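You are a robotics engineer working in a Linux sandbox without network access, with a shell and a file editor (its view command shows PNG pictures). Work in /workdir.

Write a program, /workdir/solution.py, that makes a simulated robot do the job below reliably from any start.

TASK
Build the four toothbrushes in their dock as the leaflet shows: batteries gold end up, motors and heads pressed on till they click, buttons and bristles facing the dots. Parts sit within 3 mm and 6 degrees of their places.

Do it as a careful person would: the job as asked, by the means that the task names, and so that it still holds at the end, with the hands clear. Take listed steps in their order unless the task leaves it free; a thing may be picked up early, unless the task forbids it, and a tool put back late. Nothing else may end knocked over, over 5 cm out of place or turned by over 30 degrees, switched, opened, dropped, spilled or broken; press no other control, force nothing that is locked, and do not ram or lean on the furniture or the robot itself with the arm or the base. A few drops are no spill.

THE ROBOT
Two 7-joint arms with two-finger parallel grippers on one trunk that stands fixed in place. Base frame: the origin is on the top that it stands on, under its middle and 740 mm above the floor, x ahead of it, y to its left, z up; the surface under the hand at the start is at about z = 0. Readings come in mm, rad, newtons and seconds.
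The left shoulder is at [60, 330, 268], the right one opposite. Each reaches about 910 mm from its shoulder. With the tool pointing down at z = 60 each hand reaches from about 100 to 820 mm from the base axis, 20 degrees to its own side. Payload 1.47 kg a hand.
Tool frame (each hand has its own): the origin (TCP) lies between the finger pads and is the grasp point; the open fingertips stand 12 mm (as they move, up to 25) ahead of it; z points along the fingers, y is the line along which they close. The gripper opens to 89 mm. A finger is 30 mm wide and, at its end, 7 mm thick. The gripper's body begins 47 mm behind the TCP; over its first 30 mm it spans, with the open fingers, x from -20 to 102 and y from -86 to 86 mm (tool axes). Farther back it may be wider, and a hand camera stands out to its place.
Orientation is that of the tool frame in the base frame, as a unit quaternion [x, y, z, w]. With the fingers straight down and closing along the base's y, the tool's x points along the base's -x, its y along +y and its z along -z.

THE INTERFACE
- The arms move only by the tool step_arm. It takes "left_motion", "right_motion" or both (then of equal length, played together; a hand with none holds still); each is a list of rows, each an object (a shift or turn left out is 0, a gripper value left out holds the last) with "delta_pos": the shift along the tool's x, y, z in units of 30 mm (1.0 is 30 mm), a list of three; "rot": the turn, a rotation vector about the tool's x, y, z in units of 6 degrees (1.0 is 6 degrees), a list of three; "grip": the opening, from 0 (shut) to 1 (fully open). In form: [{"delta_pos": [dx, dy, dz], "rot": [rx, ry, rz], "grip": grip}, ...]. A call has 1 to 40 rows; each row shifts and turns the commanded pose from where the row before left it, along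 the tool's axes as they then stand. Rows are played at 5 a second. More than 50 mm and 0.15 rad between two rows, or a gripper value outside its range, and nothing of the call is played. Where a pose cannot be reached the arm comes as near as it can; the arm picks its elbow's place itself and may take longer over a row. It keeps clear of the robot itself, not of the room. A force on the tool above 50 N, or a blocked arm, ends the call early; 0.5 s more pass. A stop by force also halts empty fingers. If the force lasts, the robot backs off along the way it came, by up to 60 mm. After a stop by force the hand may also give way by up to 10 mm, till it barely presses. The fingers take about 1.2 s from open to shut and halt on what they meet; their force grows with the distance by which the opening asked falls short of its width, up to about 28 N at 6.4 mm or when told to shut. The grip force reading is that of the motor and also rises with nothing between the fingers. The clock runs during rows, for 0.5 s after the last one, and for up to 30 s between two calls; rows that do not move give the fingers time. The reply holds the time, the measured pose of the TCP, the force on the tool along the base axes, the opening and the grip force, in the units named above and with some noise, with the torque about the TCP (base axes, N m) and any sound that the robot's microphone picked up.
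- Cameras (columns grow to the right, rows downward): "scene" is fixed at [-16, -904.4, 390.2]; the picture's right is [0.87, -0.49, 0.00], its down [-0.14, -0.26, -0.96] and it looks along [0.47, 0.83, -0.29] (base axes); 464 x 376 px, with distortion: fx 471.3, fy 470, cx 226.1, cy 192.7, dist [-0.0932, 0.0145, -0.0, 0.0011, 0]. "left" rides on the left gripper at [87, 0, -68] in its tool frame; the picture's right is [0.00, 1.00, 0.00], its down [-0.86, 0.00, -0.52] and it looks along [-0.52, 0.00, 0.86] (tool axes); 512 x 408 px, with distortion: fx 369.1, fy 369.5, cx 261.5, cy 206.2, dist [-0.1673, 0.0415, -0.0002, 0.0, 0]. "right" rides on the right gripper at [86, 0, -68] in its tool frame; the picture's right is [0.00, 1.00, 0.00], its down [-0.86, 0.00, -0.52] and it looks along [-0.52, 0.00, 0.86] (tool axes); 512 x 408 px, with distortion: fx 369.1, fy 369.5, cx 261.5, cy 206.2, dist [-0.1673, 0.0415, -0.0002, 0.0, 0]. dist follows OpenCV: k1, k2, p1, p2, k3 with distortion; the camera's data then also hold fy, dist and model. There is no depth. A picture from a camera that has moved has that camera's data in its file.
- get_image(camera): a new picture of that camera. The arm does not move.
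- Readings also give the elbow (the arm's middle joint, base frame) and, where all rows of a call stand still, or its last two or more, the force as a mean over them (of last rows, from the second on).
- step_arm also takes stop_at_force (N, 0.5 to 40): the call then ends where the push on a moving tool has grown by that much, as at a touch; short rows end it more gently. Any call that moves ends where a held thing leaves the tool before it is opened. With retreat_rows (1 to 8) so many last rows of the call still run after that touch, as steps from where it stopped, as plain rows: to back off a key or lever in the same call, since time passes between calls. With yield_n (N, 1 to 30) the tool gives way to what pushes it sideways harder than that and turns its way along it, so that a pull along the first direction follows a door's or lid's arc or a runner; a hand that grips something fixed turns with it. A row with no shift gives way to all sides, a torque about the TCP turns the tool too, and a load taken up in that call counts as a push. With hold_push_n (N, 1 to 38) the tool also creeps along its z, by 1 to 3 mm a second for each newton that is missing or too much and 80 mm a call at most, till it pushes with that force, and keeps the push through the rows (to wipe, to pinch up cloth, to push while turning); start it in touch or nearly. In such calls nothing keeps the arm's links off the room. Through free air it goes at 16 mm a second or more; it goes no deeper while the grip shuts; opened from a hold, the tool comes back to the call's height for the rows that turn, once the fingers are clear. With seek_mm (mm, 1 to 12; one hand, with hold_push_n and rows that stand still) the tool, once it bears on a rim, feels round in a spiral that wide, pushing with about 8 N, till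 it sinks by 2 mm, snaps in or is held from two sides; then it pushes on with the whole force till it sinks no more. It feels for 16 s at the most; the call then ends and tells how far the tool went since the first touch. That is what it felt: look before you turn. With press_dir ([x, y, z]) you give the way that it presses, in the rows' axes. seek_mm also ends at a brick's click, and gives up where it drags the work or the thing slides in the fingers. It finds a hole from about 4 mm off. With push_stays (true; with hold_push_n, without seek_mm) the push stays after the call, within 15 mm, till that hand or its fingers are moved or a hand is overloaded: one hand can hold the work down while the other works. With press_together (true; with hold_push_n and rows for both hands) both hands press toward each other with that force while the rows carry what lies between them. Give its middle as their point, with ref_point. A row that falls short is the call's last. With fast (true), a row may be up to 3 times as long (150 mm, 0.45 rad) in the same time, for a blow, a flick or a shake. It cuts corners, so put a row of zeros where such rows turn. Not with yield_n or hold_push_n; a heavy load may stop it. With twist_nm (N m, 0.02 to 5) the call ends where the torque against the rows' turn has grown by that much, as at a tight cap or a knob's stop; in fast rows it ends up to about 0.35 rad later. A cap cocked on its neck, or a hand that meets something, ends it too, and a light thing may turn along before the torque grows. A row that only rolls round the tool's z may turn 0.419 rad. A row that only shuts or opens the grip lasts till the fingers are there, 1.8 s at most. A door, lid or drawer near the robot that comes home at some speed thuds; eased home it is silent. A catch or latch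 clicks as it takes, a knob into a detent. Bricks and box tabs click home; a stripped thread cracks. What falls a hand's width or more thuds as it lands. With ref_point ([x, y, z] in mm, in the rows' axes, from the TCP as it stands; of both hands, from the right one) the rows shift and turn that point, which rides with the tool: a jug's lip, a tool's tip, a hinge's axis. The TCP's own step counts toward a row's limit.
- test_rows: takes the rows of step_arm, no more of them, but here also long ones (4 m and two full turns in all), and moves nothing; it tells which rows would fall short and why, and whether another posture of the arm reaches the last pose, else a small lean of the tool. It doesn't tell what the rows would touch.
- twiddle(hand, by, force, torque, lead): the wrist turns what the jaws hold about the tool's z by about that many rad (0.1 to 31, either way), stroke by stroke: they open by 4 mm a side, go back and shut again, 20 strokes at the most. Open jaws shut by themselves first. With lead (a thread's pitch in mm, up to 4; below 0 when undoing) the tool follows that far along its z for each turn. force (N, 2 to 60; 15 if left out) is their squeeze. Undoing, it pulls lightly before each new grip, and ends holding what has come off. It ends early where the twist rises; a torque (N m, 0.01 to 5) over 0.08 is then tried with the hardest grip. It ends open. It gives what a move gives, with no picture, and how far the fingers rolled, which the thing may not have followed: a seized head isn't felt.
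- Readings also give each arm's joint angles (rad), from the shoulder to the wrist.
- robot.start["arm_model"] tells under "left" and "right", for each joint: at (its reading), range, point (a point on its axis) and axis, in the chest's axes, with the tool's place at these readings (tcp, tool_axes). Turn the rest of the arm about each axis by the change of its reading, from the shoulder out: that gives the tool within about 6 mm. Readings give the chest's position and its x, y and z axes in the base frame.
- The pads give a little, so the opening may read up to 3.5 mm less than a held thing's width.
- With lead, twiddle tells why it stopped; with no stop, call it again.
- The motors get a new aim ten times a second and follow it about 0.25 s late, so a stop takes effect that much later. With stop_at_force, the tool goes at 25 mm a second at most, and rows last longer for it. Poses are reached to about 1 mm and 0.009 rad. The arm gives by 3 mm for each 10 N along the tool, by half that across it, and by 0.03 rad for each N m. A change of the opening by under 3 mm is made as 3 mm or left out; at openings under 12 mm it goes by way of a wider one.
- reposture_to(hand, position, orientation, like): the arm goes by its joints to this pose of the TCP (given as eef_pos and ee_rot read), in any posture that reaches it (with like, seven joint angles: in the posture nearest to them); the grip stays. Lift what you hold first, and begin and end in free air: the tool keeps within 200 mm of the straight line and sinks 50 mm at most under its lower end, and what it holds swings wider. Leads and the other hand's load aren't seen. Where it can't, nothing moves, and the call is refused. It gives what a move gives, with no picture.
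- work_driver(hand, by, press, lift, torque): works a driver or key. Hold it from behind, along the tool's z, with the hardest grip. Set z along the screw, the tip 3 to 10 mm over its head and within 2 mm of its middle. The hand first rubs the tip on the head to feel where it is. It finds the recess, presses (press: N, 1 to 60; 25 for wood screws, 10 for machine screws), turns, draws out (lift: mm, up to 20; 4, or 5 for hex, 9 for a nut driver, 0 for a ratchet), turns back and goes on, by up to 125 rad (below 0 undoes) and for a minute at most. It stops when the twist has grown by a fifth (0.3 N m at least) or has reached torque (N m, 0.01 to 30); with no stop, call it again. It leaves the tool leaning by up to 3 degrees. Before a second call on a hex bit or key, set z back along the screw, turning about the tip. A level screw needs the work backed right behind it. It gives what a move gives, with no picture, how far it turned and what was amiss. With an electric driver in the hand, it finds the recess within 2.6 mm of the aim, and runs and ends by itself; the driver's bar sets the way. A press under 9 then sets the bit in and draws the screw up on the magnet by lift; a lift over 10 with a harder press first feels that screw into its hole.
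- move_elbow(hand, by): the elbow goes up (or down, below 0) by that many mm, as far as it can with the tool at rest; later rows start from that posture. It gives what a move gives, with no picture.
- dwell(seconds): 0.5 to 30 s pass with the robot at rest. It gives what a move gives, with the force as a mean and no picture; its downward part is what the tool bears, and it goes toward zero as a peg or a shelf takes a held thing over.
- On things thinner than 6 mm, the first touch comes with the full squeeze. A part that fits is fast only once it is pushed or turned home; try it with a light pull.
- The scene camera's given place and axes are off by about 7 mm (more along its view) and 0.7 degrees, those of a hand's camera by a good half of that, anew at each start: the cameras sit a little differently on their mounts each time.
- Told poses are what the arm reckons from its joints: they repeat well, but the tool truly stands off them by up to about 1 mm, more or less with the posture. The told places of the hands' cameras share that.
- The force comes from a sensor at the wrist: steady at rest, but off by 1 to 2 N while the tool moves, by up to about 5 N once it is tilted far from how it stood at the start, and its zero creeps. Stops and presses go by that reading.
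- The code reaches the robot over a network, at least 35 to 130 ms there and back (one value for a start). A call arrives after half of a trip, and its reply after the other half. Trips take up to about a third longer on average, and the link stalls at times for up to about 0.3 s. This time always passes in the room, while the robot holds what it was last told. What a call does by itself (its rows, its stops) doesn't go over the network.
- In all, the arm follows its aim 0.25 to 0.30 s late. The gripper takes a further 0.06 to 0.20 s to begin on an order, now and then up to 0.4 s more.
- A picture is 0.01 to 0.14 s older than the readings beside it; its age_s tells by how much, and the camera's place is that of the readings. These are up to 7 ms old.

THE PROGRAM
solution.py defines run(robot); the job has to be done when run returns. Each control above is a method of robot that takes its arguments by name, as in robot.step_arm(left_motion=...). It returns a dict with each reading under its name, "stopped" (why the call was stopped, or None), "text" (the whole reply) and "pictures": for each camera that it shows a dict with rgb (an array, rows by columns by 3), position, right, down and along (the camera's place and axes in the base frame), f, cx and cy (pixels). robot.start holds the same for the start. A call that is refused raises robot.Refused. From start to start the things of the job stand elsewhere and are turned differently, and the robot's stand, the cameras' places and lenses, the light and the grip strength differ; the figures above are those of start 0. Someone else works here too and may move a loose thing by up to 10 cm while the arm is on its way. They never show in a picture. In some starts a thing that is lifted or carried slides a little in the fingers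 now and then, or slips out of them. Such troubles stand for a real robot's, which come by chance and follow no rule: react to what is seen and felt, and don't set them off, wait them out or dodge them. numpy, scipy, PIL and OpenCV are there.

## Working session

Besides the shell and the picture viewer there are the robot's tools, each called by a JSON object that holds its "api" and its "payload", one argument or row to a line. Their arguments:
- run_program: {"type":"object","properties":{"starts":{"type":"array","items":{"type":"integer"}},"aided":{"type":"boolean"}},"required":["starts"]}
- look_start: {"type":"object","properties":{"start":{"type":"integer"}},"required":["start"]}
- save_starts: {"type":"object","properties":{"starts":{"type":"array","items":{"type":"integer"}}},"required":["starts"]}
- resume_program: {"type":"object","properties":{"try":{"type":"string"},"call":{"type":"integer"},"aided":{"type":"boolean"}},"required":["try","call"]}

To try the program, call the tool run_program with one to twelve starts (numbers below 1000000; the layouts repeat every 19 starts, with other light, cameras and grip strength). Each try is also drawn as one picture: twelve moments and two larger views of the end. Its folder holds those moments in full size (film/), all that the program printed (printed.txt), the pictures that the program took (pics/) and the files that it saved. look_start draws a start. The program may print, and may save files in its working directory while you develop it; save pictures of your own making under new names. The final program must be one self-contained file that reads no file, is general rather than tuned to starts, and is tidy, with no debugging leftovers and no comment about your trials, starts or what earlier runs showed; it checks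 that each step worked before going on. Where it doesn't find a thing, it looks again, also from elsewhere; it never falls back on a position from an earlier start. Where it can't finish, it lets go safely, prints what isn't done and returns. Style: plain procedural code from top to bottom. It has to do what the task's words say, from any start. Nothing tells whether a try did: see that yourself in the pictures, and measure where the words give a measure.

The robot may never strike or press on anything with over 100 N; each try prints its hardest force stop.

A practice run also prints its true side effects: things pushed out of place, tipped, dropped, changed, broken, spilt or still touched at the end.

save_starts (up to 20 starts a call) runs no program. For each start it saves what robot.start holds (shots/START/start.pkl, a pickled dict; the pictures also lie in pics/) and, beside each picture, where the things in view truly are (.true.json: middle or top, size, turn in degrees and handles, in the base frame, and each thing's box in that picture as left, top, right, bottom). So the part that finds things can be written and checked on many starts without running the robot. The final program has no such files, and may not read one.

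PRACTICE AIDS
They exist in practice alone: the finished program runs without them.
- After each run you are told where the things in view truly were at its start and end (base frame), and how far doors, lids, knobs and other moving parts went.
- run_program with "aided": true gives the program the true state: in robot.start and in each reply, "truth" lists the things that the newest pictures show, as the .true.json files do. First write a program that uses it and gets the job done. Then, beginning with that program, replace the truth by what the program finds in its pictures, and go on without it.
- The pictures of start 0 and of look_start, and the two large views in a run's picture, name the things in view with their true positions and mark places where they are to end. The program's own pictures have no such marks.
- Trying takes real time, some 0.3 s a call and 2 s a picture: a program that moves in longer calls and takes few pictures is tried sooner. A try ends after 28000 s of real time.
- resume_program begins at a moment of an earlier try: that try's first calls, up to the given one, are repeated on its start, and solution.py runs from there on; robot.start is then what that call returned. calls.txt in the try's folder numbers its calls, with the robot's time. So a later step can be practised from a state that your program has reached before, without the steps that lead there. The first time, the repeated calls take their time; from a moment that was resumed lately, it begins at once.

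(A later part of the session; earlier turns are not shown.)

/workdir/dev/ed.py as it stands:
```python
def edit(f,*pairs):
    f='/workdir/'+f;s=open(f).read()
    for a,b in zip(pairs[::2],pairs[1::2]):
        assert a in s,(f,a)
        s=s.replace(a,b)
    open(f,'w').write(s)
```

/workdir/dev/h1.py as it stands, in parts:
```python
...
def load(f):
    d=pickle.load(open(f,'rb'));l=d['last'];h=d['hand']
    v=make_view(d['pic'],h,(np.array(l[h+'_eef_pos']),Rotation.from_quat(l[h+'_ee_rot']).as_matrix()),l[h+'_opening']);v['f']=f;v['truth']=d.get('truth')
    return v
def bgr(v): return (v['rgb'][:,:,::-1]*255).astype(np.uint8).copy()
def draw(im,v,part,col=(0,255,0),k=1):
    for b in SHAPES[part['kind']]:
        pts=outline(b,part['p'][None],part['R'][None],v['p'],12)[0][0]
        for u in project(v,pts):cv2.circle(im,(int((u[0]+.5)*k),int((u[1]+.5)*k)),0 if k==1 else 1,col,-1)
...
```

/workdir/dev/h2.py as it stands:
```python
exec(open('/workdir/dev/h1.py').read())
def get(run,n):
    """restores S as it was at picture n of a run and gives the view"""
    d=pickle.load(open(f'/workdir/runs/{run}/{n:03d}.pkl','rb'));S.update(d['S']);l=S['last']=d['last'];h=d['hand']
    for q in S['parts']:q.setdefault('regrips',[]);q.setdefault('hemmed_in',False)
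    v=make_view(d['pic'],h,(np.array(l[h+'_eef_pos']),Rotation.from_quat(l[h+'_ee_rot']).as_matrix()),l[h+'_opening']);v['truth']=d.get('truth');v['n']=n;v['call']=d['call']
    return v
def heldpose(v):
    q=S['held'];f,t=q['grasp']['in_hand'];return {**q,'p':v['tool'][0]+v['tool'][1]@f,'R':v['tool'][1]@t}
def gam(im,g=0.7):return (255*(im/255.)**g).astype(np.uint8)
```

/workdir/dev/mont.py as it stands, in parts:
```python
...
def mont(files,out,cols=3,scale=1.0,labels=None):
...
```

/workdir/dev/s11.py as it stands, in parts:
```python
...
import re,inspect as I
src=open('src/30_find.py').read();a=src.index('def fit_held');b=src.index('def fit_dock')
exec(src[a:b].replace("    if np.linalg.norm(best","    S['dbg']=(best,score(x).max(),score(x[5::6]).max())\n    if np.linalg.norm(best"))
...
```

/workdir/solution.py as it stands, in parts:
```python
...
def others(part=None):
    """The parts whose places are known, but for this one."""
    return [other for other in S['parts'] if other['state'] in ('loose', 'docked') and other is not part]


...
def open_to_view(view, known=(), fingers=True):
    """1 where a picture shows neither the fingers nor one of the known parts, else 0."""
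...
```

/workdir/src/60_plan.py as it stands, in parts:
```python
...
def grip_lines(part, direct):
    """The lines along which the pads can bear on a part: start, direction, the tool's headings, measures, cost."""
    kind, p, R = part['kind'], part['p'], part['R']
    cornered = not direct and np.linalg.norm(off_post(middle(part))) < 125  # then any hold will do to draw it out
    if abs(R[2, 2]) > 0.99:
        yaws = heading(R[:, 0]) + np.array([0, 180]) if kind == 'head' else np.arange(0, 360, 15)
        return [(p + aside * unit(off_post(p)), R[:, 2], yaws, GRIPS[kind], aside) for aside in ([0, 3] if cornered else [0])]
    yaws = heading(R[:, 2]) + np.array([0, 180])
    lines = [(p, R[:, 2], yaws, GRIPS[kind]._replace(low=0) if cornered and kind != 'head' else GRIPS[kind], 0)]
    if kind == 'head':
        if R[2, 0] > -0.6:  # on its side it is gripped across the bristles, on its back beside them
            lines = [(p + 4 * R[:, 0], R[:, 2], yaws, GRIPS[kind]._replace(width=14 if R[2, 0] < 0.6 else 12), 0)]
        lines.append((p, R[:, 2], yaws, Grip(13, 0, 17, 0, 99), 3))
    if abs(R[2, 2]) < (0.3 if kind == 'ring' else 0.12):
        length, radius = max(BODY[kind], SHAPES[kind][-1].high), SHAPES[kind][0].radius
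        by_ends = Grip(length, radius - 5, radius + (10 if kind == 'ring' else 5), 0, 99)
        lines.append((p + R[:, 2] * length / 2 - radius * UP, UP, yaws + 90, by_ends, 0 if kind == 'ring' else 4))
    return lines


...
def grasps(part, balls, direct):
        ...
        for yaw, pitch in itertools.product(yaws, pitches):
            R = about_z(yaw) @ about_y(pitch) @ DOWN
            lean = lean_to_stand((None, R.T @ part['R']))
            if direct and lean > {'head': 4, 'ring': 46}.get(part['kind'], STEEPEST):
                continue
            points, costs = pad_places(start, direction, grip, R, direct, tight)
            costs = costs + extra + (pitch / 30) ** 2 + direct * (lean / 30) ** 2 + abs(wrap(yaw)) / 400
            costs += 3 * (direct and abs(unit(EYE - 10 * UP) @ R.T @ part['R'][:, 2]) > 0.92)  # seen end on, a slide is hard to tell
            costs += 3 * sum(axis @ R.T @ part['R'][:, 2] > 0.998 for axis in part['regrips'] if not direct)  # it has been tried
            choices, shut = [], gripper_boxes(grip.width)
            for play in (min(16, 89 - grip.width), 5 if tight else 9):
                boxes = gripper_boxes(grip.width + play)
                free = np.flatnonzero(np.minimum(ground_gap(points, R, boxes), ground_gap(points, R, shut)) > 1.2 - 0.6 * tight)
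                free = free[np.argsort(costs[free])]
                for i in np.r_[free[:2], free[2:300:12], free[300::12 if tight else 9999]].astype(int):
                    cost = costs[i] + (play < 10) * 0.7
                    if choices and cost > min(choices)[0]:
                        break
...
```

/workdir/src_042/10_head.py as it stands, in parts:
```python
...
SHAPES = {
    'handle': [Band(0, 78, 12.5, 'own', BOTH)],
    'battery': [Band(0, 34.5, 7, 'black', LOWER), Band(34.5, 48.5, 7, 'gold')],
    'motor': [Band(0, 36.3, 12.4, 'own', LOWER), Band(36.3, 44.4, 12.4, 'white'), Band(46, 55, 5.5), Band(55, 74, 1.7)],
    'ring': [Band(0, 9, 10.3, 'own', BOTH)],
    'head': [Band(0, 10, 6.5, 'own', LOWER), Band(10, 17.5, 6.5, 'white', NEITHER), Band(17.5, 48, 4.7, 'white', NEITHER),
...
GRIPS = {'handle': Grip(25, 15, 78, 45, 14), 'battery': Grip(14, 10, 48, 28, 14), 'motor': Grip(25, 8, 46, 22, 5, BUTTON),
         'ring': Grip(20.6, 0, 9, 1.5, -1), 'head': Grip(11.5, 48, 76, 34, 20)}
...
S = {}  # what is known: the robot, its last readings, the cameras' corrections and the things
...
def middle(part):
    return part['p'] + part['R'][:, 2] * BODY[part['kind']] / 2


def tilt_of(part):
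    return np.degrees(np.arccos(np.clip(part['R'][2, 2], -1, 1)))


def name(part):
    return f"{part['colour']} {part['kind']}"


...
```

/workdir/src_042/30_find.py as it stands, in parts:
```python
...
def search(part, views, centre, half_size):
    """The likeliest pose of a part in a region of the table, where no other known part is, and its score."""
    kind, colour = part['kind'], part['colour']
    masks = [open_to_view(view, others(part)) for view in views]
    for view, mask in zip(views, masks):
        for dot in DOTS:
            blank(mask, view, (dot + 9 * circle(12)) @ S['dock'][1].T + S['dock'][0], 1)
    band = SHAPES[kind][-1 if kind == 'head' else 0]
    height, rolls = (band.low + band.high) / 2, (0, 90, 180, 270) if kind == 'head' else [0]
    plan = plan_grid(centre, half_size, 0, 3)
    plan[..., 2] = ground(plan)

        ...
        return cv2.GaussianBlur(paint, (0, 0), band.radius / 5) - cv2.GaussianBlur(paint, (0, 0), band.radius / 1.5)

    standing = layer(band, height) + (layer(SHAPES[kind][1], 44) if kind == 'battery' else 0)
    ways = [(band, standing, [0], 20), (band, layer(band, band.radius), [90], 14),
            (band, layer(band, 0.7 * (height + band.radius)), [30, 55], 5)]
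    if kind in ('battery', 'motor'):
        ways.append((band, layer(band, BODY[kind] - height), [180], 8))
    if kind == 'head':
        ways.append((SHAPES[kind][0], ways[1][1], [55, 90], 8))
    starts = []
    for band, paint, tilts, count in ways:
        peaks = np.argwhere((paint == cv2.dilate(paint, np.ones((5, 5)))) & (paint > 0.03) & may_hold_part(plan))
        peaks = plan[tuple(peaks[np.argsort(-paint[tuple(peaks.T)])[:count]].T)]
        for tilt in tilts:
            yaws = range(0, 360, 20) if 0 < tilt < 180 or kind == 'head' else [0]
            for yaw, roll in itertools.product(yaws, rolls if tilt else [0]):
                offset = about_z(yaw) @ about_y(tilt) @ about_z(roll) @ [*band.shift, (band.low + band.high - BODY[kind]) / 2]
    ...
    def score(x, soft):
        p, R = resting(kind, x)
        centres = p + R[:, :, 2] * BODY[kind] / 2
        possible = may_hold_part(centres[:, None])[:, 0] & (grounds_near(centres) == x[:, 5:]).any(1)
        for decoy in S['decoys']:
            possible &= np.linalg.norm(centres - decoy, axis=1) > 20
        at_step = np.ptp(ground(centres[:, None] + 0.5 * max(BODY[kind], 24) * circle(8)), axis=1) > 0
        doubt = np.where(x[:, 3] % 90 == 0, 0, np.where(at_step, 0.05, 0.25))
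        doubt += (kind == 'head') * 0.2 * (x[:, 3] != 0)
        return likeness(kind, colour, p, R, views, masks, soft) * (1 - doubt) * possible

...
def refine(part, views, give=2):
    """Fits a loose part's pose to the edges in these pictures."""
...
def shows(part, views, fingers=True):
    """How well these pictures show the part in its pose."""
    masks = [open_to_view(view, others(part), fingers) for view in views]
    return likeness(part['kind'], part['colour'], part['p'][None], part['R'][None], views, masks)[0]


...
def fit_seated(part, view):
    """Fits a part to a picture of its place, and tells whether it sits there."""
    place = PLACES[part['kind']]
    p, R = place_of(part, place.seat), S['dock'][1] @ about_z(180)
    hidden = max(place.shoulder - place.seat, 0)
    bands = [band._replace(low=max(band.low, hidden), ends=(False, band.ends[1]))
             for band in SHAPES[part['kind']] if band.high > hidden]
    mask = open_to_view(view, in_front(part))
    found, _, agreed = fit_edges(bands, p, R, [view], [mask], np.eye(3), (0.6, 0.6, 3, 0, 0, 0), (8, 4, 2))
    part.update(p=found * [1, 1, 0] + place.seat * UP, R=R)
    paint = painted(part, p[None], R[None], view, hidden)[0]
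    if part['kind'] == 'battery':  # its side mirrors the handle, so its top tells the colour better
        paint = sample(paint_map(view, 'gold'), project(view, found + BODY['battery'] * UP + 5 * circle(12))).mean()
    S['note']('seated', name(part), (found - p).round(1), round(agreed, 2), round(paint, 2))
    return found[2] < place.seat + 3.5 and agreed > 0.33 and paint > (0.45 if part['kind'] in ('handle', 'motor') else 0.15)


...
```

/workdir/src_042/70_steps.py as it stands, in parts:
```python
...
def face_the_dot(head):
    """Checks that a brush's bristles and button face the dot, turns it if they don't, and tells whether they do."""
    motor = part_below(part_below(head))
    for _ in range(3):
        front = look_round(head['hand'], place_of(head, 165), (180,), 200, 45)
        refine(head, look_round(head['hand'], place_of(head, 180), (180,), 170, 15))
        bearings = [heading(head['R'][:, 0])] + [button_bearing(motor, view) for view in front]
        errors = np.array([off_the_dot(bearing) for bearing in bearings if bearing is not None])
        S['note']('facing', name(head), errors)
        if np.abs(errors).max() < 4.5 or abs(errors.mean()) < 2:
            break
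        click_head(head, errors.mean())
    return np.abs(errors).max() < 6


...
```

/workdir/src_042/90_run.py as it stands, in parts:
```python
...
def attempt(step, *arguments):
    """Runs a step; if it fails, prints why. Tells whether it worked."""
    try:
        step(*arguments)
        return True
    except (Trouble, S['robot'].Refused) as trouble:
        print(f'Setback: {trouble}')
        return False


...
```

```bash
cd /workdir; L=runs/042_start127/log.txt; n=$(grep -n "FAULT.*orange motor" $L | head -1| cut -d: -f1); tail -n +$n $L | grep -E "FAULT|refine|TROUBLE (ins|pick)|find_parts|seated|pick|let_go|OPENING" | head -48 | cut -c1-190
```

```text
[1033|168]   FAULT drop orange motor [ 310.4 -212.8  218.5]
[1034|168]     OPENING 24.4 -> 36.8 0.0
[1036|168]      OPENING 36.8 -> 0.0 18.1
[1036|168]   TROUBLE insert the orange motor slipped out of the fingers
[1036|168]  TROUBLE install the orange motor slipped out of the fingers
[1040|169]   seated orange motor [-0.   0.2 -1. ] 0.1 0.46
[1043|170]   seated orange motor [ 0.1  0.5 -1.3] 0.22 0.8
[1043|170]  is_seated orange motor -> False  T?
[1096|183]   find_parts (view,view,view,view) (yellow ring,blue head,green ring,pink head) -> None ri:58 he:37 ri:65 he:31 mo:-- ri:40 he:33 mo:60 ri:60 he:34
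[1142|196]    find_parts (view,view,view,view) (yellow ring,blue head,green ring,pink head) -> None ri:51 he:39 ri:67 he:33 mo:13 ri:38 he:33 mo:59 ri:62 he:30
[1206|212]    find_parts (view,view,view,view) (yellow ring,blue head,green ring,pink head) -> None ri:59 he:38 ri:65 he:33 mo:-- ri:40 he:33 mo:56 ri:70 he:31
[1258|225]    find_parts (view,view,view,view) (yellow ring,blue head,green ring,pink head) -> None ri:48 he:40 ri:64 he:31 mo:-- ri:40 he:35 mo:59 ri:64 he:31
[1311|238]    find_parts (view,view,view,view) (yellow ring,blue head,green ring,pink head) -> None ri:46 he:40 ri:66 he:31 mo:-- ri:41 he:32 mo:59 ri:60 he:32
[1364|251]    find_parts (view,view,view,view) (yellow ring,blue head,green ring,pink head) -> None ri:36 he:38 ri:61 he:34 mo:-- ri:37 he:33 mo:59 ri:64 he:35
[1364|251]   TROUBLE inspect the orange motor was not found
[1364|251]  TROUBLE install the orange motor was not found
[1367|252]   seated orange motor [-0.   0.1 -1.2] 0.11 0.48
[1370|253]   seated orange motor [ 0.1  0.5 -1.1] 0.22 0.79
[1370|253]  is_seated orange motor -> False  T?
[1425|266]   find_parts (view,view,view,view) (yellow ring,blue head,green ring,pink head) -> None ri:58 he:38 ri:65 he:32 mo:-- ri:43 he:33 mo:59 ri:61 he:34
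[1473|279]    find_parts (view,view,view,view) (yellow ring,blue head,green ring,pink head) -> None ri:56 he:37 ri:64 he:33 mo:20 ri:39 he:31 mo:56 ri:65 he:35
[1528|295]    find_parts (view,view,view,view) (yellow ring,blue head,green ring,pink head) -> None ri:51 he:38 ri:68 he:30 mo:-- ri:41 he:34 mo:59 ri:60 he:33
[1575|308]    find_parts (view,view,view,view) (yellow ring,blue head,green ring,pink head) -> None ri:45 he:38 ri:66 he:30 mo:-- ri:41 he:30 mo:59 ri:60 he:34
[1622|321]    find_parts (view,view,view,view) (yellow ring,blue head,green ring,pink head) -> None ri:58 he:38 ri:66 he:33 mo:-- ri:41 he:36 mo:59 ri:58 he:33
[1671|333]    find_parts (view,view,view,view) (yellow ring,blue head,green ring,pink head) -> None ri:57 he:40 ri:67 he:32 mo:-- ri:42 he:36 mo:60 ri:63 he:33
[1671|333]   TROUBLE inspect the orange motor was not found
[1671|333]  TROUBLE install the orange motor was not found
[1674|334]   seated orange motor [-0.   0.3 -1.5] 0.13 0.45
[1677|335]   seated orange motor [ 0.1  0.5 -1.1] 0.22 0.79
[1677|335]  is_seated orange motor -> False  T?
[1730|348]   find_parts (view,view,view,view) (yellow ring,blue head,green ring,pink head) -> None ri:48 he:40 ri:64 he:27 mo:-- ri:43 he:31 mo:58 ri:62 he:30
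[1740|351]   refine teal motor (view,view,view) -> None score 0.62 mid [ 389.2 -495.3   23. ] tilt 89 head -14 T?
[1749|352]   refine teal motor (view) 1 -> None score 0.62 mid [ 389.2 -495.2   22.8] tilt 88 head -14 T?
[1757|352]  pick teal motor -> True right in_hand [18.9  0.  45.2] axis [-39.6   0.  -41.4] cost 6.1 R(yaw -14.2 pitch 45.0) op 24.4
[1807|355]    seated gold battery [-0.1 -0.  -0.9] 0.41 0.0
[1810|356]    seated gold battery [0.  0.1 0.1] 0.28 0.0
[1810|356]   is_seated gold battery -> False  T?
[1810|356]   TROUBLE insert the gold battery is no longer in its place
[1810|356]  TROUBLE install the gold battery is no longer in its place
[1823|357]   let_go teal motor loose -> None [ 441.  -151.6   12.7] tilt 0.2
[1879|370]   find_parts (view,view,view,view) (yellow ring,blue head,green ring,pink head) -> None ri:54 he:39 ri:65 he:33 mo:62 ri:39 he:34 ba:25 mo:50 ri:63 he:35
[1896|373]   refine gold battery (view,view,view) -> None score 0.30 mid [ 411.4 -225.4   17.3] tilt 92 head 0 T[-0.2 -2.6  1.7] tilt 90 yaw -75.0 OFF
[1905|374]   refine gold battery (view) 1 -> None score 0.30 mid [ 411.4 -225.7   17.4] tilt 92 head 0 T[-0.1 -2.3  1.7] tilt 90 yaw -75.0
[1911|374]  pick gold battery -> False right in_hand [-23.2   0.   42.3] axis [ 50.7  -0.  -26.8] cost 9.8 R(yaw -179.8 pitch -30.0) op 13.7
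[1921|375]   let_go gold battery loose -> None [439.9 -70.8  11.8] tilt 0.2
[1935|378]   refine gold battery (view,view,view) -> None score 0.49 mid [440.1 -71.2  36.3] tilt 0 head 0 T[-1.1  1.2 -0. ] tilt 0 yaw 146.0
[1944|379]   refine gold battery (view) 1 -> None score 0.49 mid [440.3 -71.2  36.3] tilt 0 head 0 T[-1.3  1.2 -0. ] tilt 0 yaw 146.0
[1948|379]  pick gold battery -> True right in_hand [ 0.   0.  53.4] axis [  0.    0.  -57.3] cost 0.1 R(yaw 45.0 pitch 0.0) op 13.7
```

```bash
cd /workdir; cat > dev/dk.py <<'E'
import sys,glob,pickle,numpy as np
for run in sys.argv[1:]:
    last=None
    for f in sorted(glob.glob(f'/workdir/runs/{run}/[0-9]*.pkl'))[30:]:
        d=pickle.load(open(f,'rb'));p,R=d['S']['dock'];x=np.r_[p[:2],np.degrees(np.arctan2(R[1,0],R[0,0]))]
        T=[t for t in d.get('truth') or [] if 'dock' in t['name']]
        if last is None or np.abs(x-last).max()>1.3:print(run,f[-7:-4],d['call'],x.round(1),d['S']['at_work'].get('colour'),d['S']['at_work'].get('kind'),[(t.get('centre'),t.get('yaw')) for t in T]);last=x
E
python3 dev/dk.py 042_start133; L=runs/042_start133/log.txt; n=$(grep -n "FAULT.*orange head" $L | head -1| cut -d: -f1); tail -n +$n $L | grep -E "FAULT|refine (orange|teal) head|TROUBLE (ins|pick)|find_parts|pick |let_go|close_on.*11.5" | head -30 | cut -c1-190
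```

```text
042_start133 031 150 [ 3.297e+02 -3.060e+01 -1.000e-01] blue handle []
042_start133 537 2877 [ 3.304e+02 -3.510e+01  1.000e-01] teal head []
[2311|391]  FAULT early drop orange head [ 362.4 -346.1  176.9]
[2314|391]  TROUBLE install the orange head slipped out of the fingers
[2363|403]   find_parts (view,view,view,view) (orange head,teal head) -> None he:25 he:33
[2420|419]    find_parts (view,view,view,view) (orange head,teal head) -> None he:14 he:35
[2476|435]    find_parts (view,view,view,view) (orange head,teal head) -> None he:24 he:32
[2536|451]    find_parts (view,view,view,view) (orange head,teal head) -> None he:17 he:32
[2591|467]    find_parts (view,view,view,view) (orange head,teal head) -> None he:24 he:31
[2601|470]   TROUBLE inspect the orange head was not found
[2601|470]  TROUBLE install the orange head was not found
[2651|483]   find_parts (view,view,view,view) (orange head,teal head) -> None he:15 he:35
[2709|499]    find_parts (view,view,view,view) (orange head,teal head) -> None he:26 he:30
[2768|515]    find_parts (view,view,view,view) (orange head,teal head) -> None he:16 he:33
[2778|518]   refine orange head (view,view,view) -> None score 0.19 mid [ 360.5 -367.1   50. ] tilt 0 head -170 T?
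[2785|519]   refine orange head (view) 1 -> None score 0.19 mid [ 360.2 -366.9   50. ] tilt 0 head -170 T?
[2792|519]   close_on right 11.50 -> False 20.3
[2794|519]   TROUBLE pick the fingers missed the orange head
[2794|519]  TROUBLE install the fingers missed the orange head
[2805|522]   refine teal head (view,view,view) -> None score 0.42 mid [ 363.  -287.    50.1] tilt 0 head 180 T?
[2813|523]   refine teal head (view) 1 -> None score 0.42 mid [ 363.1 -287.1   50.1] tilt 0 head -180 T?
[2817|523]   close_on right 11.50 -> True 11.5
[2818|523]   TROUBLE pick the teal head slipped out of the fingers
[2818|523]  TROUBLE install the teal head slipped out of the fingers
[2874|536]   find_parts (view,view,view,view) (orange head,teal head) -> None he:41 he:33
[2883|539]   refine teal head (view,view,view) -> None score 0.42 mid [ 363.3 -287.4   50.1] tilt 0 head -169 T?
[2890|540]   refine teal head (view) 1 -> None score 0.42 mid [ 363.5 -287.2   50.1] tilt 0 head -169 T?
[2893|540]   close_on right 11.50 -> True 11.5
[2894|540]  pick teal head -> True right in_hand [ 0.   0.  58.6] axis [  0.    0.  -57.3] cost 0.4 R(yaw 10.7 pitch 0.0) op 11.5
[2895|540]  FAULT early drop teal head [ 363.6 -287.   141.7]
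[2898|540]  TROUBLE install the teal head slipped out of the fingers
[2943|552]   find_parts (view,view,view,view) (orange head,teal head) -> None he:37 he:33
```

```bash
cd /workdir; export OMP_NUM_THREADS=1 OPENBLAS_NUM_THREADS=1; cat dev/q7.py | head -30; python3 dev/q7.py 3 042_start127:169 042_start127:170 042_start127:183 042_start127:355 042_start127:356 042_start127:370
```

```text
exec(open('/workdir/dev/h2.py').read())
ims=[];L=[]
for a in sys.argv[2:]:
    r,n=a.split(':');r=glob.glob(f'/workdir/runs/*{r}')[-1].split('/')[-1]
    v=get(r,int(n));im=gam(bgr(v),0.85)
    for q in S['parts']:
        if q['state'] in('loose','docked') and ((q['p']-v['p'])@v['R'][:,2])>20:draw(im,v,q)
    if S['held']:draw(im,v,heldpose(v),(0,255,255))
    ims.append(im);L.append(a)
c=int(sys.argv[1]);mont(ims,'v/a.png',c,min(1.1,3.0/c),L)
```

View /workdir/v/a.png

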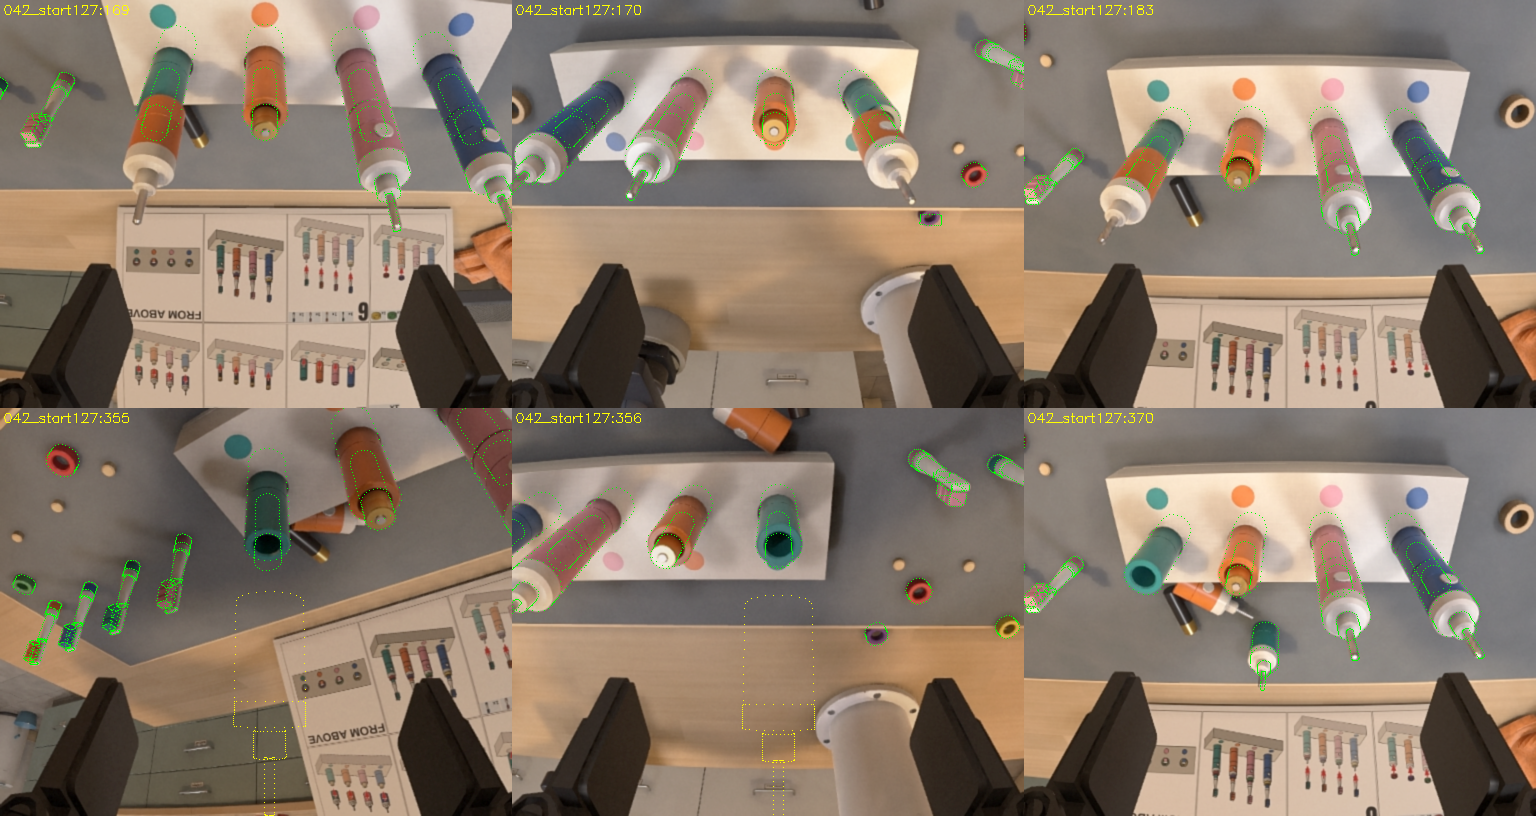

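```bash
cd /workdir; export OMP_NUM_THREADS=1 OPENBLAS_NUM_THREADS=1; python3 - <<'E'
import pickle,glob
last=None
for f in sorted(glob.glob('runs/042_start133/[0-9]*.pkl')):
    d=pickle.load(open(f,'rb'))
    T=[t['centre'] for t in d.get('truth') or [] if t['name']=='teal brush handle' and t['centre'][2]==59]
    if T and T[0]!=last:print(f[-7:-4],d['call'],T[0],d['hand'],d['last'][d['hand']+'_eef_pos']);last=T[0]
E
awk -F'[][|]' '$2>=2778 && $2<=2880' runs/042_start133/log.txt | cut -c1-200; python3 dev/q7.py 3 042_start133:516 042_start133:517 042_start133:518 042_start133:519 042_start133:520 042_start133:523
```

```text
093 570 [330.0, -120.0, 59.0] left [294.4, -120.5, 162.4]
520 2799 [331.0, -124.0, 59.0] right [352.7, -282.8, 168.9]
[2778|518]   refine orange head (view,view,view) -> None score 0.19 mid [ 360.5 -367.1   50. ] tilt 0 head -170 T?
[2785|519]   refine orange head (view) 1 -> None score 0.19 mid [ 360.2 -366.9   50. ] tilt 0 head -170 T?
[2785|519]   shows orange head (view) -> 0.04 
[2792|519]   close_on right 11.50 -> False 20.3
[2794|519]     SHORT r p[ 360.2 -366.9  120.9] r 302 yaw -163 pitch 0 by [ 1.3 -7.  -0.4] [-0.1 -0.4 -0.   2.8  0.   0.8 -0.3] t: 3887.0 left_eef_pos: [369.8, 639.7, 380.4] left_ee_rot: [-0.707, 0.708
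[2794|519]   TROUBLE pick the fingers missed the orange head
[2794|519]  TROUBLE install the fingers missed the orange head
[2794|519] > recover orange head
[2794|519] > install teal head
[2794|519]  > inspect teal head
[2805|522]   refine teal head (view,view,view) -> None score 0.42 mid [ 363.  -287.    50.1] tilt 0 head 180 T?
[2813|523]   refine teal head (view) 1 -> None score 0.42 mid [ 363.1 -287.1   50.1] tilt 0 head -180 T?
[2813|523]   shows teal head (view) -> 0.30 
[2817|523]   close_on right 11.50 -> True 11.5
[2818|523]   TROUBLE pick the teal head slipped out of the fingers
[2818|523]  TROUBLE install the teal head slipped out of the fingers
[2818|523] > recover teal head
[2818|523]  > survey
[2819|523]     stop [363.6, -287.4, 123.7] [1.6, 1.0, 0.4] stopped in row 1 (right hand): the held thing left the tool; the commanded pose is now the measured one []
[2869|535]   > check_dock right
[2874|536]    fit_dock (view) -> True 
[2874|536]   find_parts (view,view,view,view) (orange head,teal head) -> None he:41 he:33
[2874|536] > install teal head
[2874|536]  > inspect teal head
```

View /workdir/v/a.png

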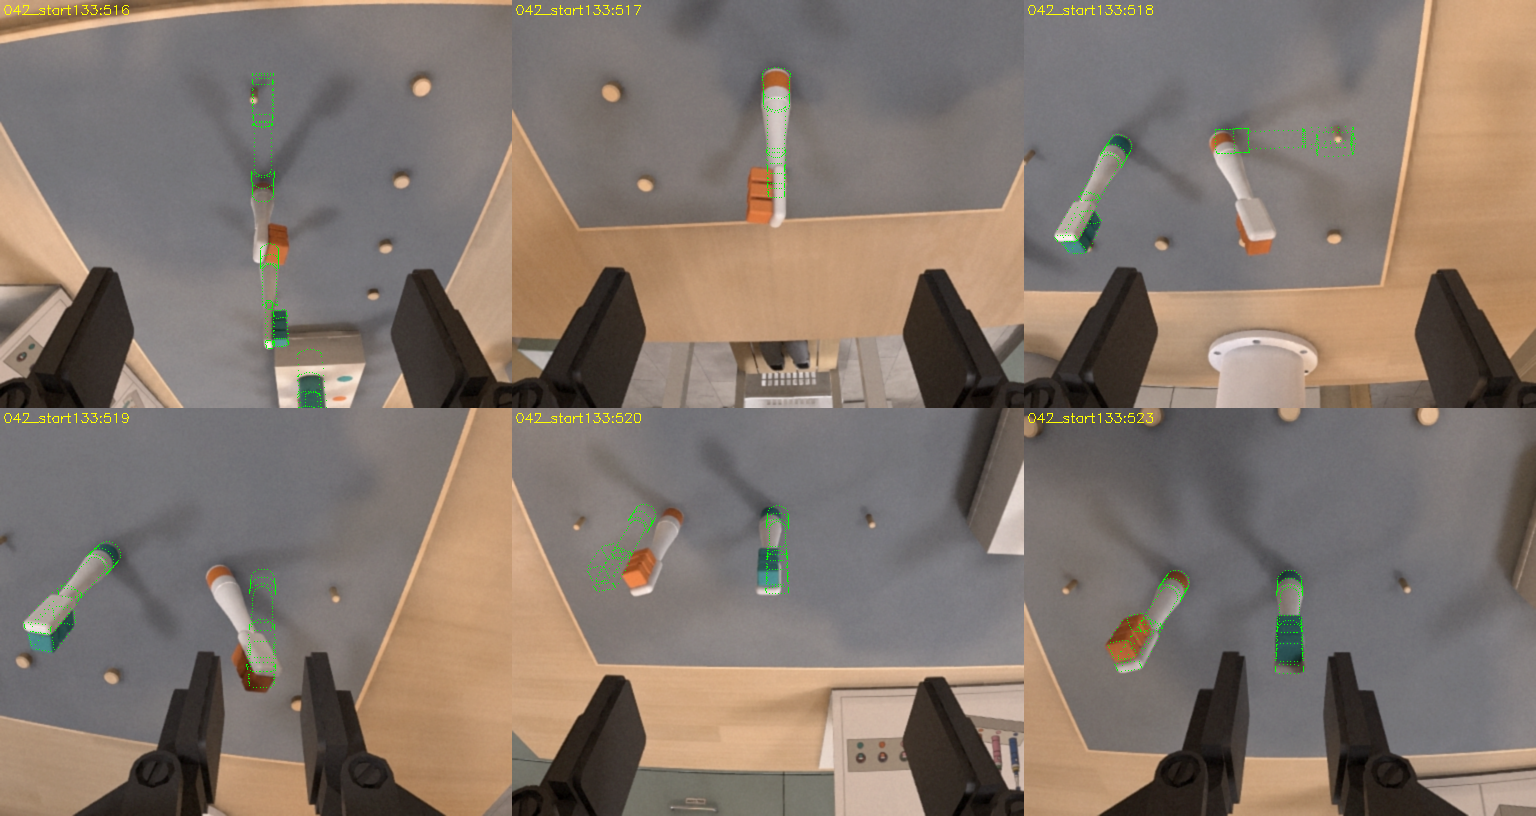

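```bash
cd /workdir; export OMP_NUM_THREADS=1 OPENBLAS_NUM_THREADS=1; python3 - <<'E'
exec(open('dev/ed.py').read())
edit('src/30_find.py',"        ways.append((SHAPES[kind][0], ways[1][1], [55, 90], 8))","        ways += [(SHAPES[kind][0], ways[1][1], [55, 90], 8), (band, standing, [15], 2)]",
"doubt += (kind == 'head') * 0.2 * (x[:, 3] != 0)","doubt += (kind == 'head') * 0.2 * (np.abs(x[:, 3]) > 25)")
edit('src/60_plan.py',"""        if R[2, 0] > -0.6:  # on its side it is gripped across the bristles, on its back beside them
            lines = [(p + 4 * R[:, 0], R[:, 2], yaws, GRIPS[kind]._replace(width=14 if R[2, 0] < 0.6 else 12), 0)]
""","""        on_side = abs(R[2, 1]) > abs(R[2, 0])
        if on_side or R[2, 0] > 0:  # on its side it is gripped across the bristles, on its back beside them
            lines = [(p + 4 * R[:, 0], R[:, 2], yaws, GRIPS[kind]._replace(width=14 if on_side else 12), 0)]
""")
E
cat > dev/s19.py <<'E'
exec(open('/workdir/dev/h2.py').read())
ims=[]
for a in sys.argv[1:]:
    run,n=a.split(':');n=int(n);V=[get(run,k) for k in range(n-2,n+1)];q=S['at_work'];S['decoys']=[]
    f=search(q,V,middle(q),(30,30));print(a,name(q),f['score'],middle({**q,**f}),tilt_of(f),f['R'][:,0])
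    q.update(f);refine(q,V);print('   ',middle(q),tilt_of(q),shows(q,V))
    for v in V:im=gam(bgr(v));draw(im,v,q);ims.append(im)
mont(ims,'/workdir/v/a.png',3)
E
python3 dev/s19.py 042_start133:518 042_start133:470 042_start133:522; cat dev/s18.py | head -20
```

```text
042_start133:518 orange head 0.21444208371808632 [ 360.89 -357.1    50.15] 17.964087741092065 [-1.    0.01  0.  ]
    [ 361.59 -357.78   52.49] 18.070419681202374 0.32485597079362577
042_start133:470 orange head 0.21888542622247767 [ 360.48 -356.37   50.35] 15.581599207090534 [-1.    0.05  0.  ]
    [ 360.23 -357.15   52.72] 17.33514468880249 0.3733439854048902
042_start133:522 teal head 0.41557998301198673 [ 362.68 -286.56   50.  ] 0.0 [-1.    0.04  0.  ]
    [ 363.02 -286.99   50.14] 8.537736462515939e-07 0.41211165875012384
# replays the close looks at heads: s18.py srcdir
import sys
exec(open('/workdir/dev/h2.py').read().replace("open('/workdir/dev/h1.py').read()","open('/workdir/dev/h1.py').read().replace('/src/','/'+sys.argv[1]+'/')"))
import re
st=[];sets=[('036_start117',n,'pink head') for n in(365,368,384,399,415)]
for r in sorted(glob.glob('runs/036*'))+['runs/034_start112','runs/034_start105','runs/021_start58','runs/034_start97']:
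    sets+=[(r[5:],int(m[1]),m[2]) for l in open(r+'/log.txt') for m in [re.match(r'\[\d+\|(\d+)\] +refine (\w+ head) \(view,view,view\)',l)] if m]
last=None
for r,n,nm in sets:
    V=[get(r,k) for k in(n-2,n-1,n)];q=[q for q in S['parts'] if name(q)==nm][0];S['decoys']=[]
    T=[t for v in V for t in v['truth'] or [] if t['name']==nm.replace(' ',' brush ')]
    key=(r,nm,tuple(np.round(middle(q),-1)))
    if key==last and n>415:continue
    last=key
    f=search(q,V,middle(q),(30,30));q.update(f);refine(q,V)
    if not T:
        if tilt_of(q)>1:print(r[-3:],n,nm,'%.2f'%q['score'],'tilt %.0f'%tilt_of(q),'x %s'%q['R'][:,0].round(1),'no truth')
        else:st.append((q['score'],0,0))
        continue
    t=T[-1];e=t['centre']-(q['p']+q['R']@[2,0,38])
```

```bash
cd /workdir; export OMP_NUM_THREADS=1 OPENBLAS_NUM_THREADS=1; python3 - <<'E'
exec(open('dev/ed.py').read())
edit('src/30_find.py',"    S['note']('seated', name(part), (found - p).round(1), round(agreed, 2), round(paint, 2))\n","")
edit('src/70_steps.py',"        S['note']('facing', name(head), errors)\n","")
edit('src/60_plan.py',"""            costs += 3 * sum(axis @ R.T @ part['R'][:, 2] > 0.998 for axis in part['regrips'] if not direct)  # it has been tried
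""","""            costs += 3 * sum(axis @ R.T @ part['R'][:, 2] > 0.998 for axis in part['regrips'] if not direct)  # against going in circles
""")
edit('src/90_run.py',"    except (Trouble, S['robot'].Refused) as trouble:\n","    except (Trouble, S['robot'].Refused, ValueError, cv2.error) as trouble:  # the last two: a fit had nothing to go by\n")
E
cat src/*.py > /tmp/f.py; python3 - <<'E'
import ast,re,collections
s=open('/tmp/f.py').read();t=ast.parse(s)
names=collections.Counter(n.id for n in ast.walk(t) if isinstance(n,ast.Name) and isinstance(n.ctx,ast.Load))
for n in t.body:
    if isinstance(n,(ast.FunctionDef,ast.ClassDef)) and not names[n.name]:print('unused',n.name)
    if isinstance(n,ast.Assign):
        for m in ast.walk(n):
            if isinstance(m,ast.Name) and isinstance(m.ctx,ast.Store) and not names[m.id]:print('unused const',m.id)
    if isinstance(n,(ast.Import,ast.ImportFrom)):
        for a in n.names:
            if not names[a.asname or a.name]:print('unused import',a.name)
    if isinstance(n,ast.FunctionDef):
        L=collections.Counter(m.id for m in ast.walk(n) if isinstance(m,ast.Name) and isinstance(m.ctx,ast.Load))
        for m in ast.walk(n):
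            if isinstance(m,ast.Name) and isinstance(m.ctx,ast.Store) and not L[m.id] and m.id!='_':print('unused local',n.name,m.id)
            if isinstance(m,ast.arg) and not L[m.arg]:print('unused arg',n.name,m.arg)
print(len(s.split('\n')),max(map(len,s.split('\n'))),sum(len(l)>135 for l in s.split('\n')))
E
grep -n "shows(" /tmp/f.py | grep -v bore; (time python3 dev/s18.py src) 2>&1 | tail -30
```

```text
unused run
1850 142 4
660:def shows(part, views, fingers=True):
1527:    if shows(part, views) < min(FAINT, 0.5 * part['score']) - 0.04 * part['setbacks']:
117 384 pink head 0.36 e [-1.2 -2.4 -1.1] tilt 85/85 head 50/140 xz -1.0
117 399 pink head 0.35 e [-1.8 -2.9 -0.6] tilt 85/85 head 50/140 xz -1.0
117 415 pink head 0.35 e [-1.3 -2.4 -0.5] tilt 85/85 head 50/140 xz -1.0
114 320 pink head 0.42 e [-0.5  0.8  1.4] tilt 94/93 head -1/-91 xz 1.0
114 325 pink head 0.43 e [1.3 1.6 1.8] tilt 94/93 head -91/-180 xz 1.0
114 330 pink head 0.41 e [ 0.4 -1.7  2. ] tilt 95/93 head 90/0 xz 1.0
114 335 pink head 0.43 e [0.9 2.1 2.1] tilt 94/93 head -91/180 xz 1.0
114 340 pink head 0.43 e [1.2 1.4 1.3] tilt 94/93 head -91/-180 xz 1.0
114 345 pink head 0.42 e [ 0.9 -1.6  2.1] tilt 95/93 head 90/0 xz 1.0
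114 350 pink head 0.41 e [ 1.  -1.4  1.6] tilt 94/93 head 90/0 xz 1.0
114 357 pink head 0.41 e [ 1.1 -1.8  2.2] tilt 95/93 head 109/20 xz 1.0
114 365 pink head 0.40 e [-0.8  0.4  0.2] tilt 86/85 head 2/92 xz -1.0
115 342 blue head 0.20 e [-0.5  0.9 -0.1] tilt 0/0 head 0/-60 xz 0.0
115 375 blue head 0.25 e [1.5 5.9 0. ] tilt 0/0 head 0/-60 xz 0.0
112 275 orange head 0.36 tilt 91 x [-1.  -0.2 -0. ] no truth
112 278 orange head 0.36 tilt 91 x [-1.  -0.2 -0. ] no truth
112 281 orange head 0.36 tilt 92 x [-1.  -0.2 -0. ] no truth
112 284 orange head 0.35 tilt 92 x [-1.  -0.2 -0. ] no truth
112 287 orange head 0.35 tilt 91 x [-1.  -0.2 -0. ] no truth
112 290 orange head 0.36 tilt 92 x [-1.  -0.2 -0. ] no truth
t58 272 blue head 0.37 e [ 0.7  0.2 -0.9] tilt 46/46 head 161/-38 xz 0.0
t58 292 blue head 0.28 e [1.6 1.1 0.5] tilt 56/46 head 180/-35 xz 0.8
t58 297 blue head 0.41 e [ 1.4  0.1 -1.7] tilt 47/46 head 174/-31 xz 0.0
t58 302 blue head 0.38 e [ 1.3 -0.5 -0.7] tilt 45/46 head 174/-8 xz -0.0
t58 307 blue head 0.37 e [ 0.9 -0.5 -0.7] tilt 46/46 head 174/-6 xz -0.0
standing 37 score min 0.20 mean 0.40 err [0.61 2.28] [ 6.1  62.83]

real	0m56.551s
user	0m56.305s
sys	0m0.354s
```

```bash
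cd /workdir; python3 - <<'E'
exec(open('dev/ed.py').read())
edit('src/30_find.py',"def shows(part, views, fingers=True):","def shows(part, views):","masks = [open_to_view(view, others(part), fingers) for view in views]","masks = [open_to_view(view, others(part)) for view in views]")
E
cat src/*.py > solution.py; python3 -m py_compile solution.py && echo built; cp -r src src_043; cp solution.py final_043.py; awk 'length>135{print FILENAME": "FNR": "$0}' src/*.py
```

```text
built
src/30_find.py: 54:                 length = length * (0.4 if band.paint == 'white' else 1) * np.clip(1.2 + 2 * facing, 0, 1)  # bristles and back hide each other
src/30_find.py: 346:     p, R, _ = fit_edges(bands, tool_p + tool_R @ foot, tool_R @ turned, [view], [mask], tool_R, (0.15, 0.4, 0.1, 0.05, 0.1, 0), (5, 3, 2))
src/40_arm.py: 90:     return all(ball_gap(np.r_[elbow, wrist], balls) > 8 and ball_gap(wrist, upper_arm) > 20 and gripper_gap(p, R, boxes, upper_arm) > 20
src/60_plan.py: 70:             costs += 3 * sum(axis @ R.T @ part['R'][:, 2] > 0.998 for axis in part['regrips'] if not direct)  # against going in circles
```

{"api": "run_program", "payload": {
  "starts": [200,201,202,203,204,205,206,207,208,209]
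}}

```text
start 200: the simulator could not run this start; take another

start 201: the simulator could not run this start; take another

start 202: the program did not end by itself; ended at 142 s after 107 calls; force stops 0; side effects: none; picture: runs/043_start202/film.png
truly, at the start (base frame, mm): blue brush handle middle [475.0, 300.0, 51.0], turned -169.0 degrees; toothbrush battery middle [289.0, 278.0, 37.0], turned 102.0 degrees; yellow name ring middle [208.0, -211.0, 17.0], turned -38.0 degrees; pink brush handle middle [362.0, 242.0, 51.0], turned -94.0 degrees; toothbrush battery middle [210.0, 281.0, 37.0], turned -134.0 degrees; green name ring middle [143.0, -236.0, 5.0], turned -52.0 degrees; orange brush handle middle [469.0, 350.0, 51.0], turned 35.0 degrees; toothbrush battery middle [313.0, 407.0, 37.0], turned -113.0 degrees; purple name ring middle [306.0, -159.0, 17.0], turned 125.0 degrees; teal brush handle middle [325.0, 485.0, 51.0], turned 71.0 degrees; toothbrush battery middle [236.0, 248.0, 37.0], turned -31.0 degrees; red name ring middle [229.0, -126.0, 17.0], turned 50.0 degrees; blue brush motor middle [484.0, -162.0, 25.0], turned -12.0 degrees; blue brush head middle [360.0, -244.0, 50.0], turned -90.0 degrees; pink brush motor middle [402.0, -267.0, 25.0], turned 110.0 degrees; pink brush head middle [360.0, -120.0, 50.0], turned -90.0 degrees
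truly, at the end (base frame, mm): blue brush handle middle [475.0, 300.0, 51.0], turned -169.0 degrees; toothbrush battery middle [289.0, 278.0, 37.0], turned 102.0 degrees; yellow name ring middle [208.0, -211.0, 17.0], turned -38.0 degrees; pink brush handle middle [362.0, 242.0, 51.0], turned -94.0 degrees; green name ring middle [143.0, -236.0, 5.0], turned -52.0 degrees; orange brush handle middle [469.0, 350.0, 51.0], turned 35.0 degrees; purple name ring middle [306.0, -159.0, 17.0], turned 125.0 degrees; teal brush handle middle [325.0, 485.0, 51.0], turned 71.0 degrees; red name ring middle [229.0, -126.0, 17.0], turned 50.0 degrees; blue brush motor middle [484.0, -162.0, 25.0], turned -12.0 degrees; blue brush head middle [360.0, -244.0, 50.0], turned -90.0 degrees; pink brush motor middle [402.0, -267.0, 25.0], turned 110.0 degrees; pink brush head middle [360.0, -120.0, 50.0], turned -90.0 degrees; orange brush motor middle [491.0, 1.0, 25.0], turned -121.0 degrees; orange brush head middle [360.0, -306.0, 50.0], turned -90.0 degrees; teal brush motor middle [489.0, -241.0, 25.0], turned 173.0 degrees

start 203: the simulator could not run this start; take another

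start 204: the simulator could not run this start; take another

start 205: the simulator could not run this start; take another

start 206: the simulator could not run this start; take another

start 207: the simulator could not run this start; take another

start 208: the simulator could not run this start; take another

start 209: the simulator could not run this start; take another
```

```bash
cd /workdir; ls -la runs | tail -14; ls -la runs/043_start202 runs/043_start200 2>&1 | head -30; cat runs/043_start202/printed.txt; tail -5 runs/043_start202/calls.txt | cut -c1-250; free -m; df -h /workdir /tmp; uptime; ps aux --sort=-rss | head -8 | cut -c1-160
```

```text
drwxr-xr-x   4 agent agent 20480 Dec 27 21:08 042_start127
drwxr-xr-x   4 agent agent 12288 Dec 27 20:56 042_start128
drwxr-xr-x   4 agent agent 12288 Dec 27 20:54 042_start130
drwxr-xr-x   4 agent agent 20480 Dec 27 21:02 042_start133
drwxr-xr-x   4 agent agent  4096 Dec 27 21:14 043_start200
drwxr-xr-x   4 agent agent  4096 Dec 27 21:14 043_start201
drwxr-xr-x   4 agent agent  4096 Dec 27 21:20 043_start202
drwxr-xr-x   4 agent agent  4096 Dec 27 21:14 043_start203
drwxr-xr-x   4 agent agent  4096 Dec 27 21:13 043_start204
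drwxr-xr-x   4 agent agent  4096 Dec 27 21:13 043_start205
drwxr-xr-x   4 agent agent  4096 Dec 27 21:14 043_start206
drwxr-xr-x   4 agent agent  4096 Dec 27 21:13 043_start207
drwxr-xr-x   4 agent agent  4096 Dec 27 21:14 043_start208
drwxr-xr-x   4 agent agent  4096 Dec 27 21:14 043_start209
runs/043_start200:
total 108
drwxr-xr-x   4 agent agent  4096 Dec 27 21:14 .
drwxr-xr-x 109 agent agent  4096 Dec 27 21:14 ..
drwxr-xr-x   2 agent agent  4096 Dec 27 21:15 .link
drwxr-xr-x   2 agent agent  4096 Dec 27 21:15 pics
-rw-r--r--   1 agent agent     0 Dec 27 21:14 printed.txt
-rw-r--r--   1 agent agent 92215 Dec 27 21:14 solution.py

runs/043_start202:
total 1472
drwxr-xr-x   4 agent agent    4096 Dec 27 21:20 .
drwxr-xr-x 109 agent agent    4096 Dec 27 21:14 ..
-rw-r--r--   1 agent agent    2187 Jan  1  1970 calls.txt
drwxr-xr-x   2 agent agent    4096 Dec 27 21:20 film
-rw-r--r--   1 agent agent 1389068 Jan  1  1970 film.png
drwxr-xr-x   2 agent agent    4096 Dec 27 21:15 pics
-rw-r--r--   1 agent agent       0 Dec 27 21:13 printed.txt
-rw-r--r--   1 agent agent   92215 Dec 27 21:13 solution.py
103 139.2 s dwell
104 139.3 s get_image
105 140.7 s reposture_to
106 141.8 s dwell
107 141.8 s get_image
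               total        used        free      shared  buff/cache   available
Mem:            3984         315        3739          13         107        3669
Swap:              0           0           0
Filesystem      Size  Used Avail Use% Mounted on
/dev/vda        252G   15G   67G  19% /
/dev/vda        252G   15G   67G  19% /
 21:26:19 up 13:53,  0 users,  load average: 15.66, 19.36, 11.95
USER       PID %CPU %MEM    VSZ   RSS TTY      STAT START   TIME COMMAND
root         1  0.5  0.3  67532 14552 ?        S<Ll 07:33   4:59 /process_api --firecracker-init --addr 0.0.0.0:2024 --max-ws-buffer-size 32768 --block-local-co
agent    12208  0.0  0.1   7112  4236 ?        R    21:26   0:00 ps aux --sort=-rss
agent    12210  0.0  0.0   7696  3396 ?        S    21:26   0:00 cut -c1-160
agent      445  0.0  0.0   6044  3308 ?        Ss   07:33   0:01 bash /dev/fd/3
agent    12194  0.0  0.0   6044  3300 ?        S    21:26   0:00 bash /dev/fd/3
agent    12209  0.0  0.0   7696  3220 ?        S    21:26   0:00 head -8
```

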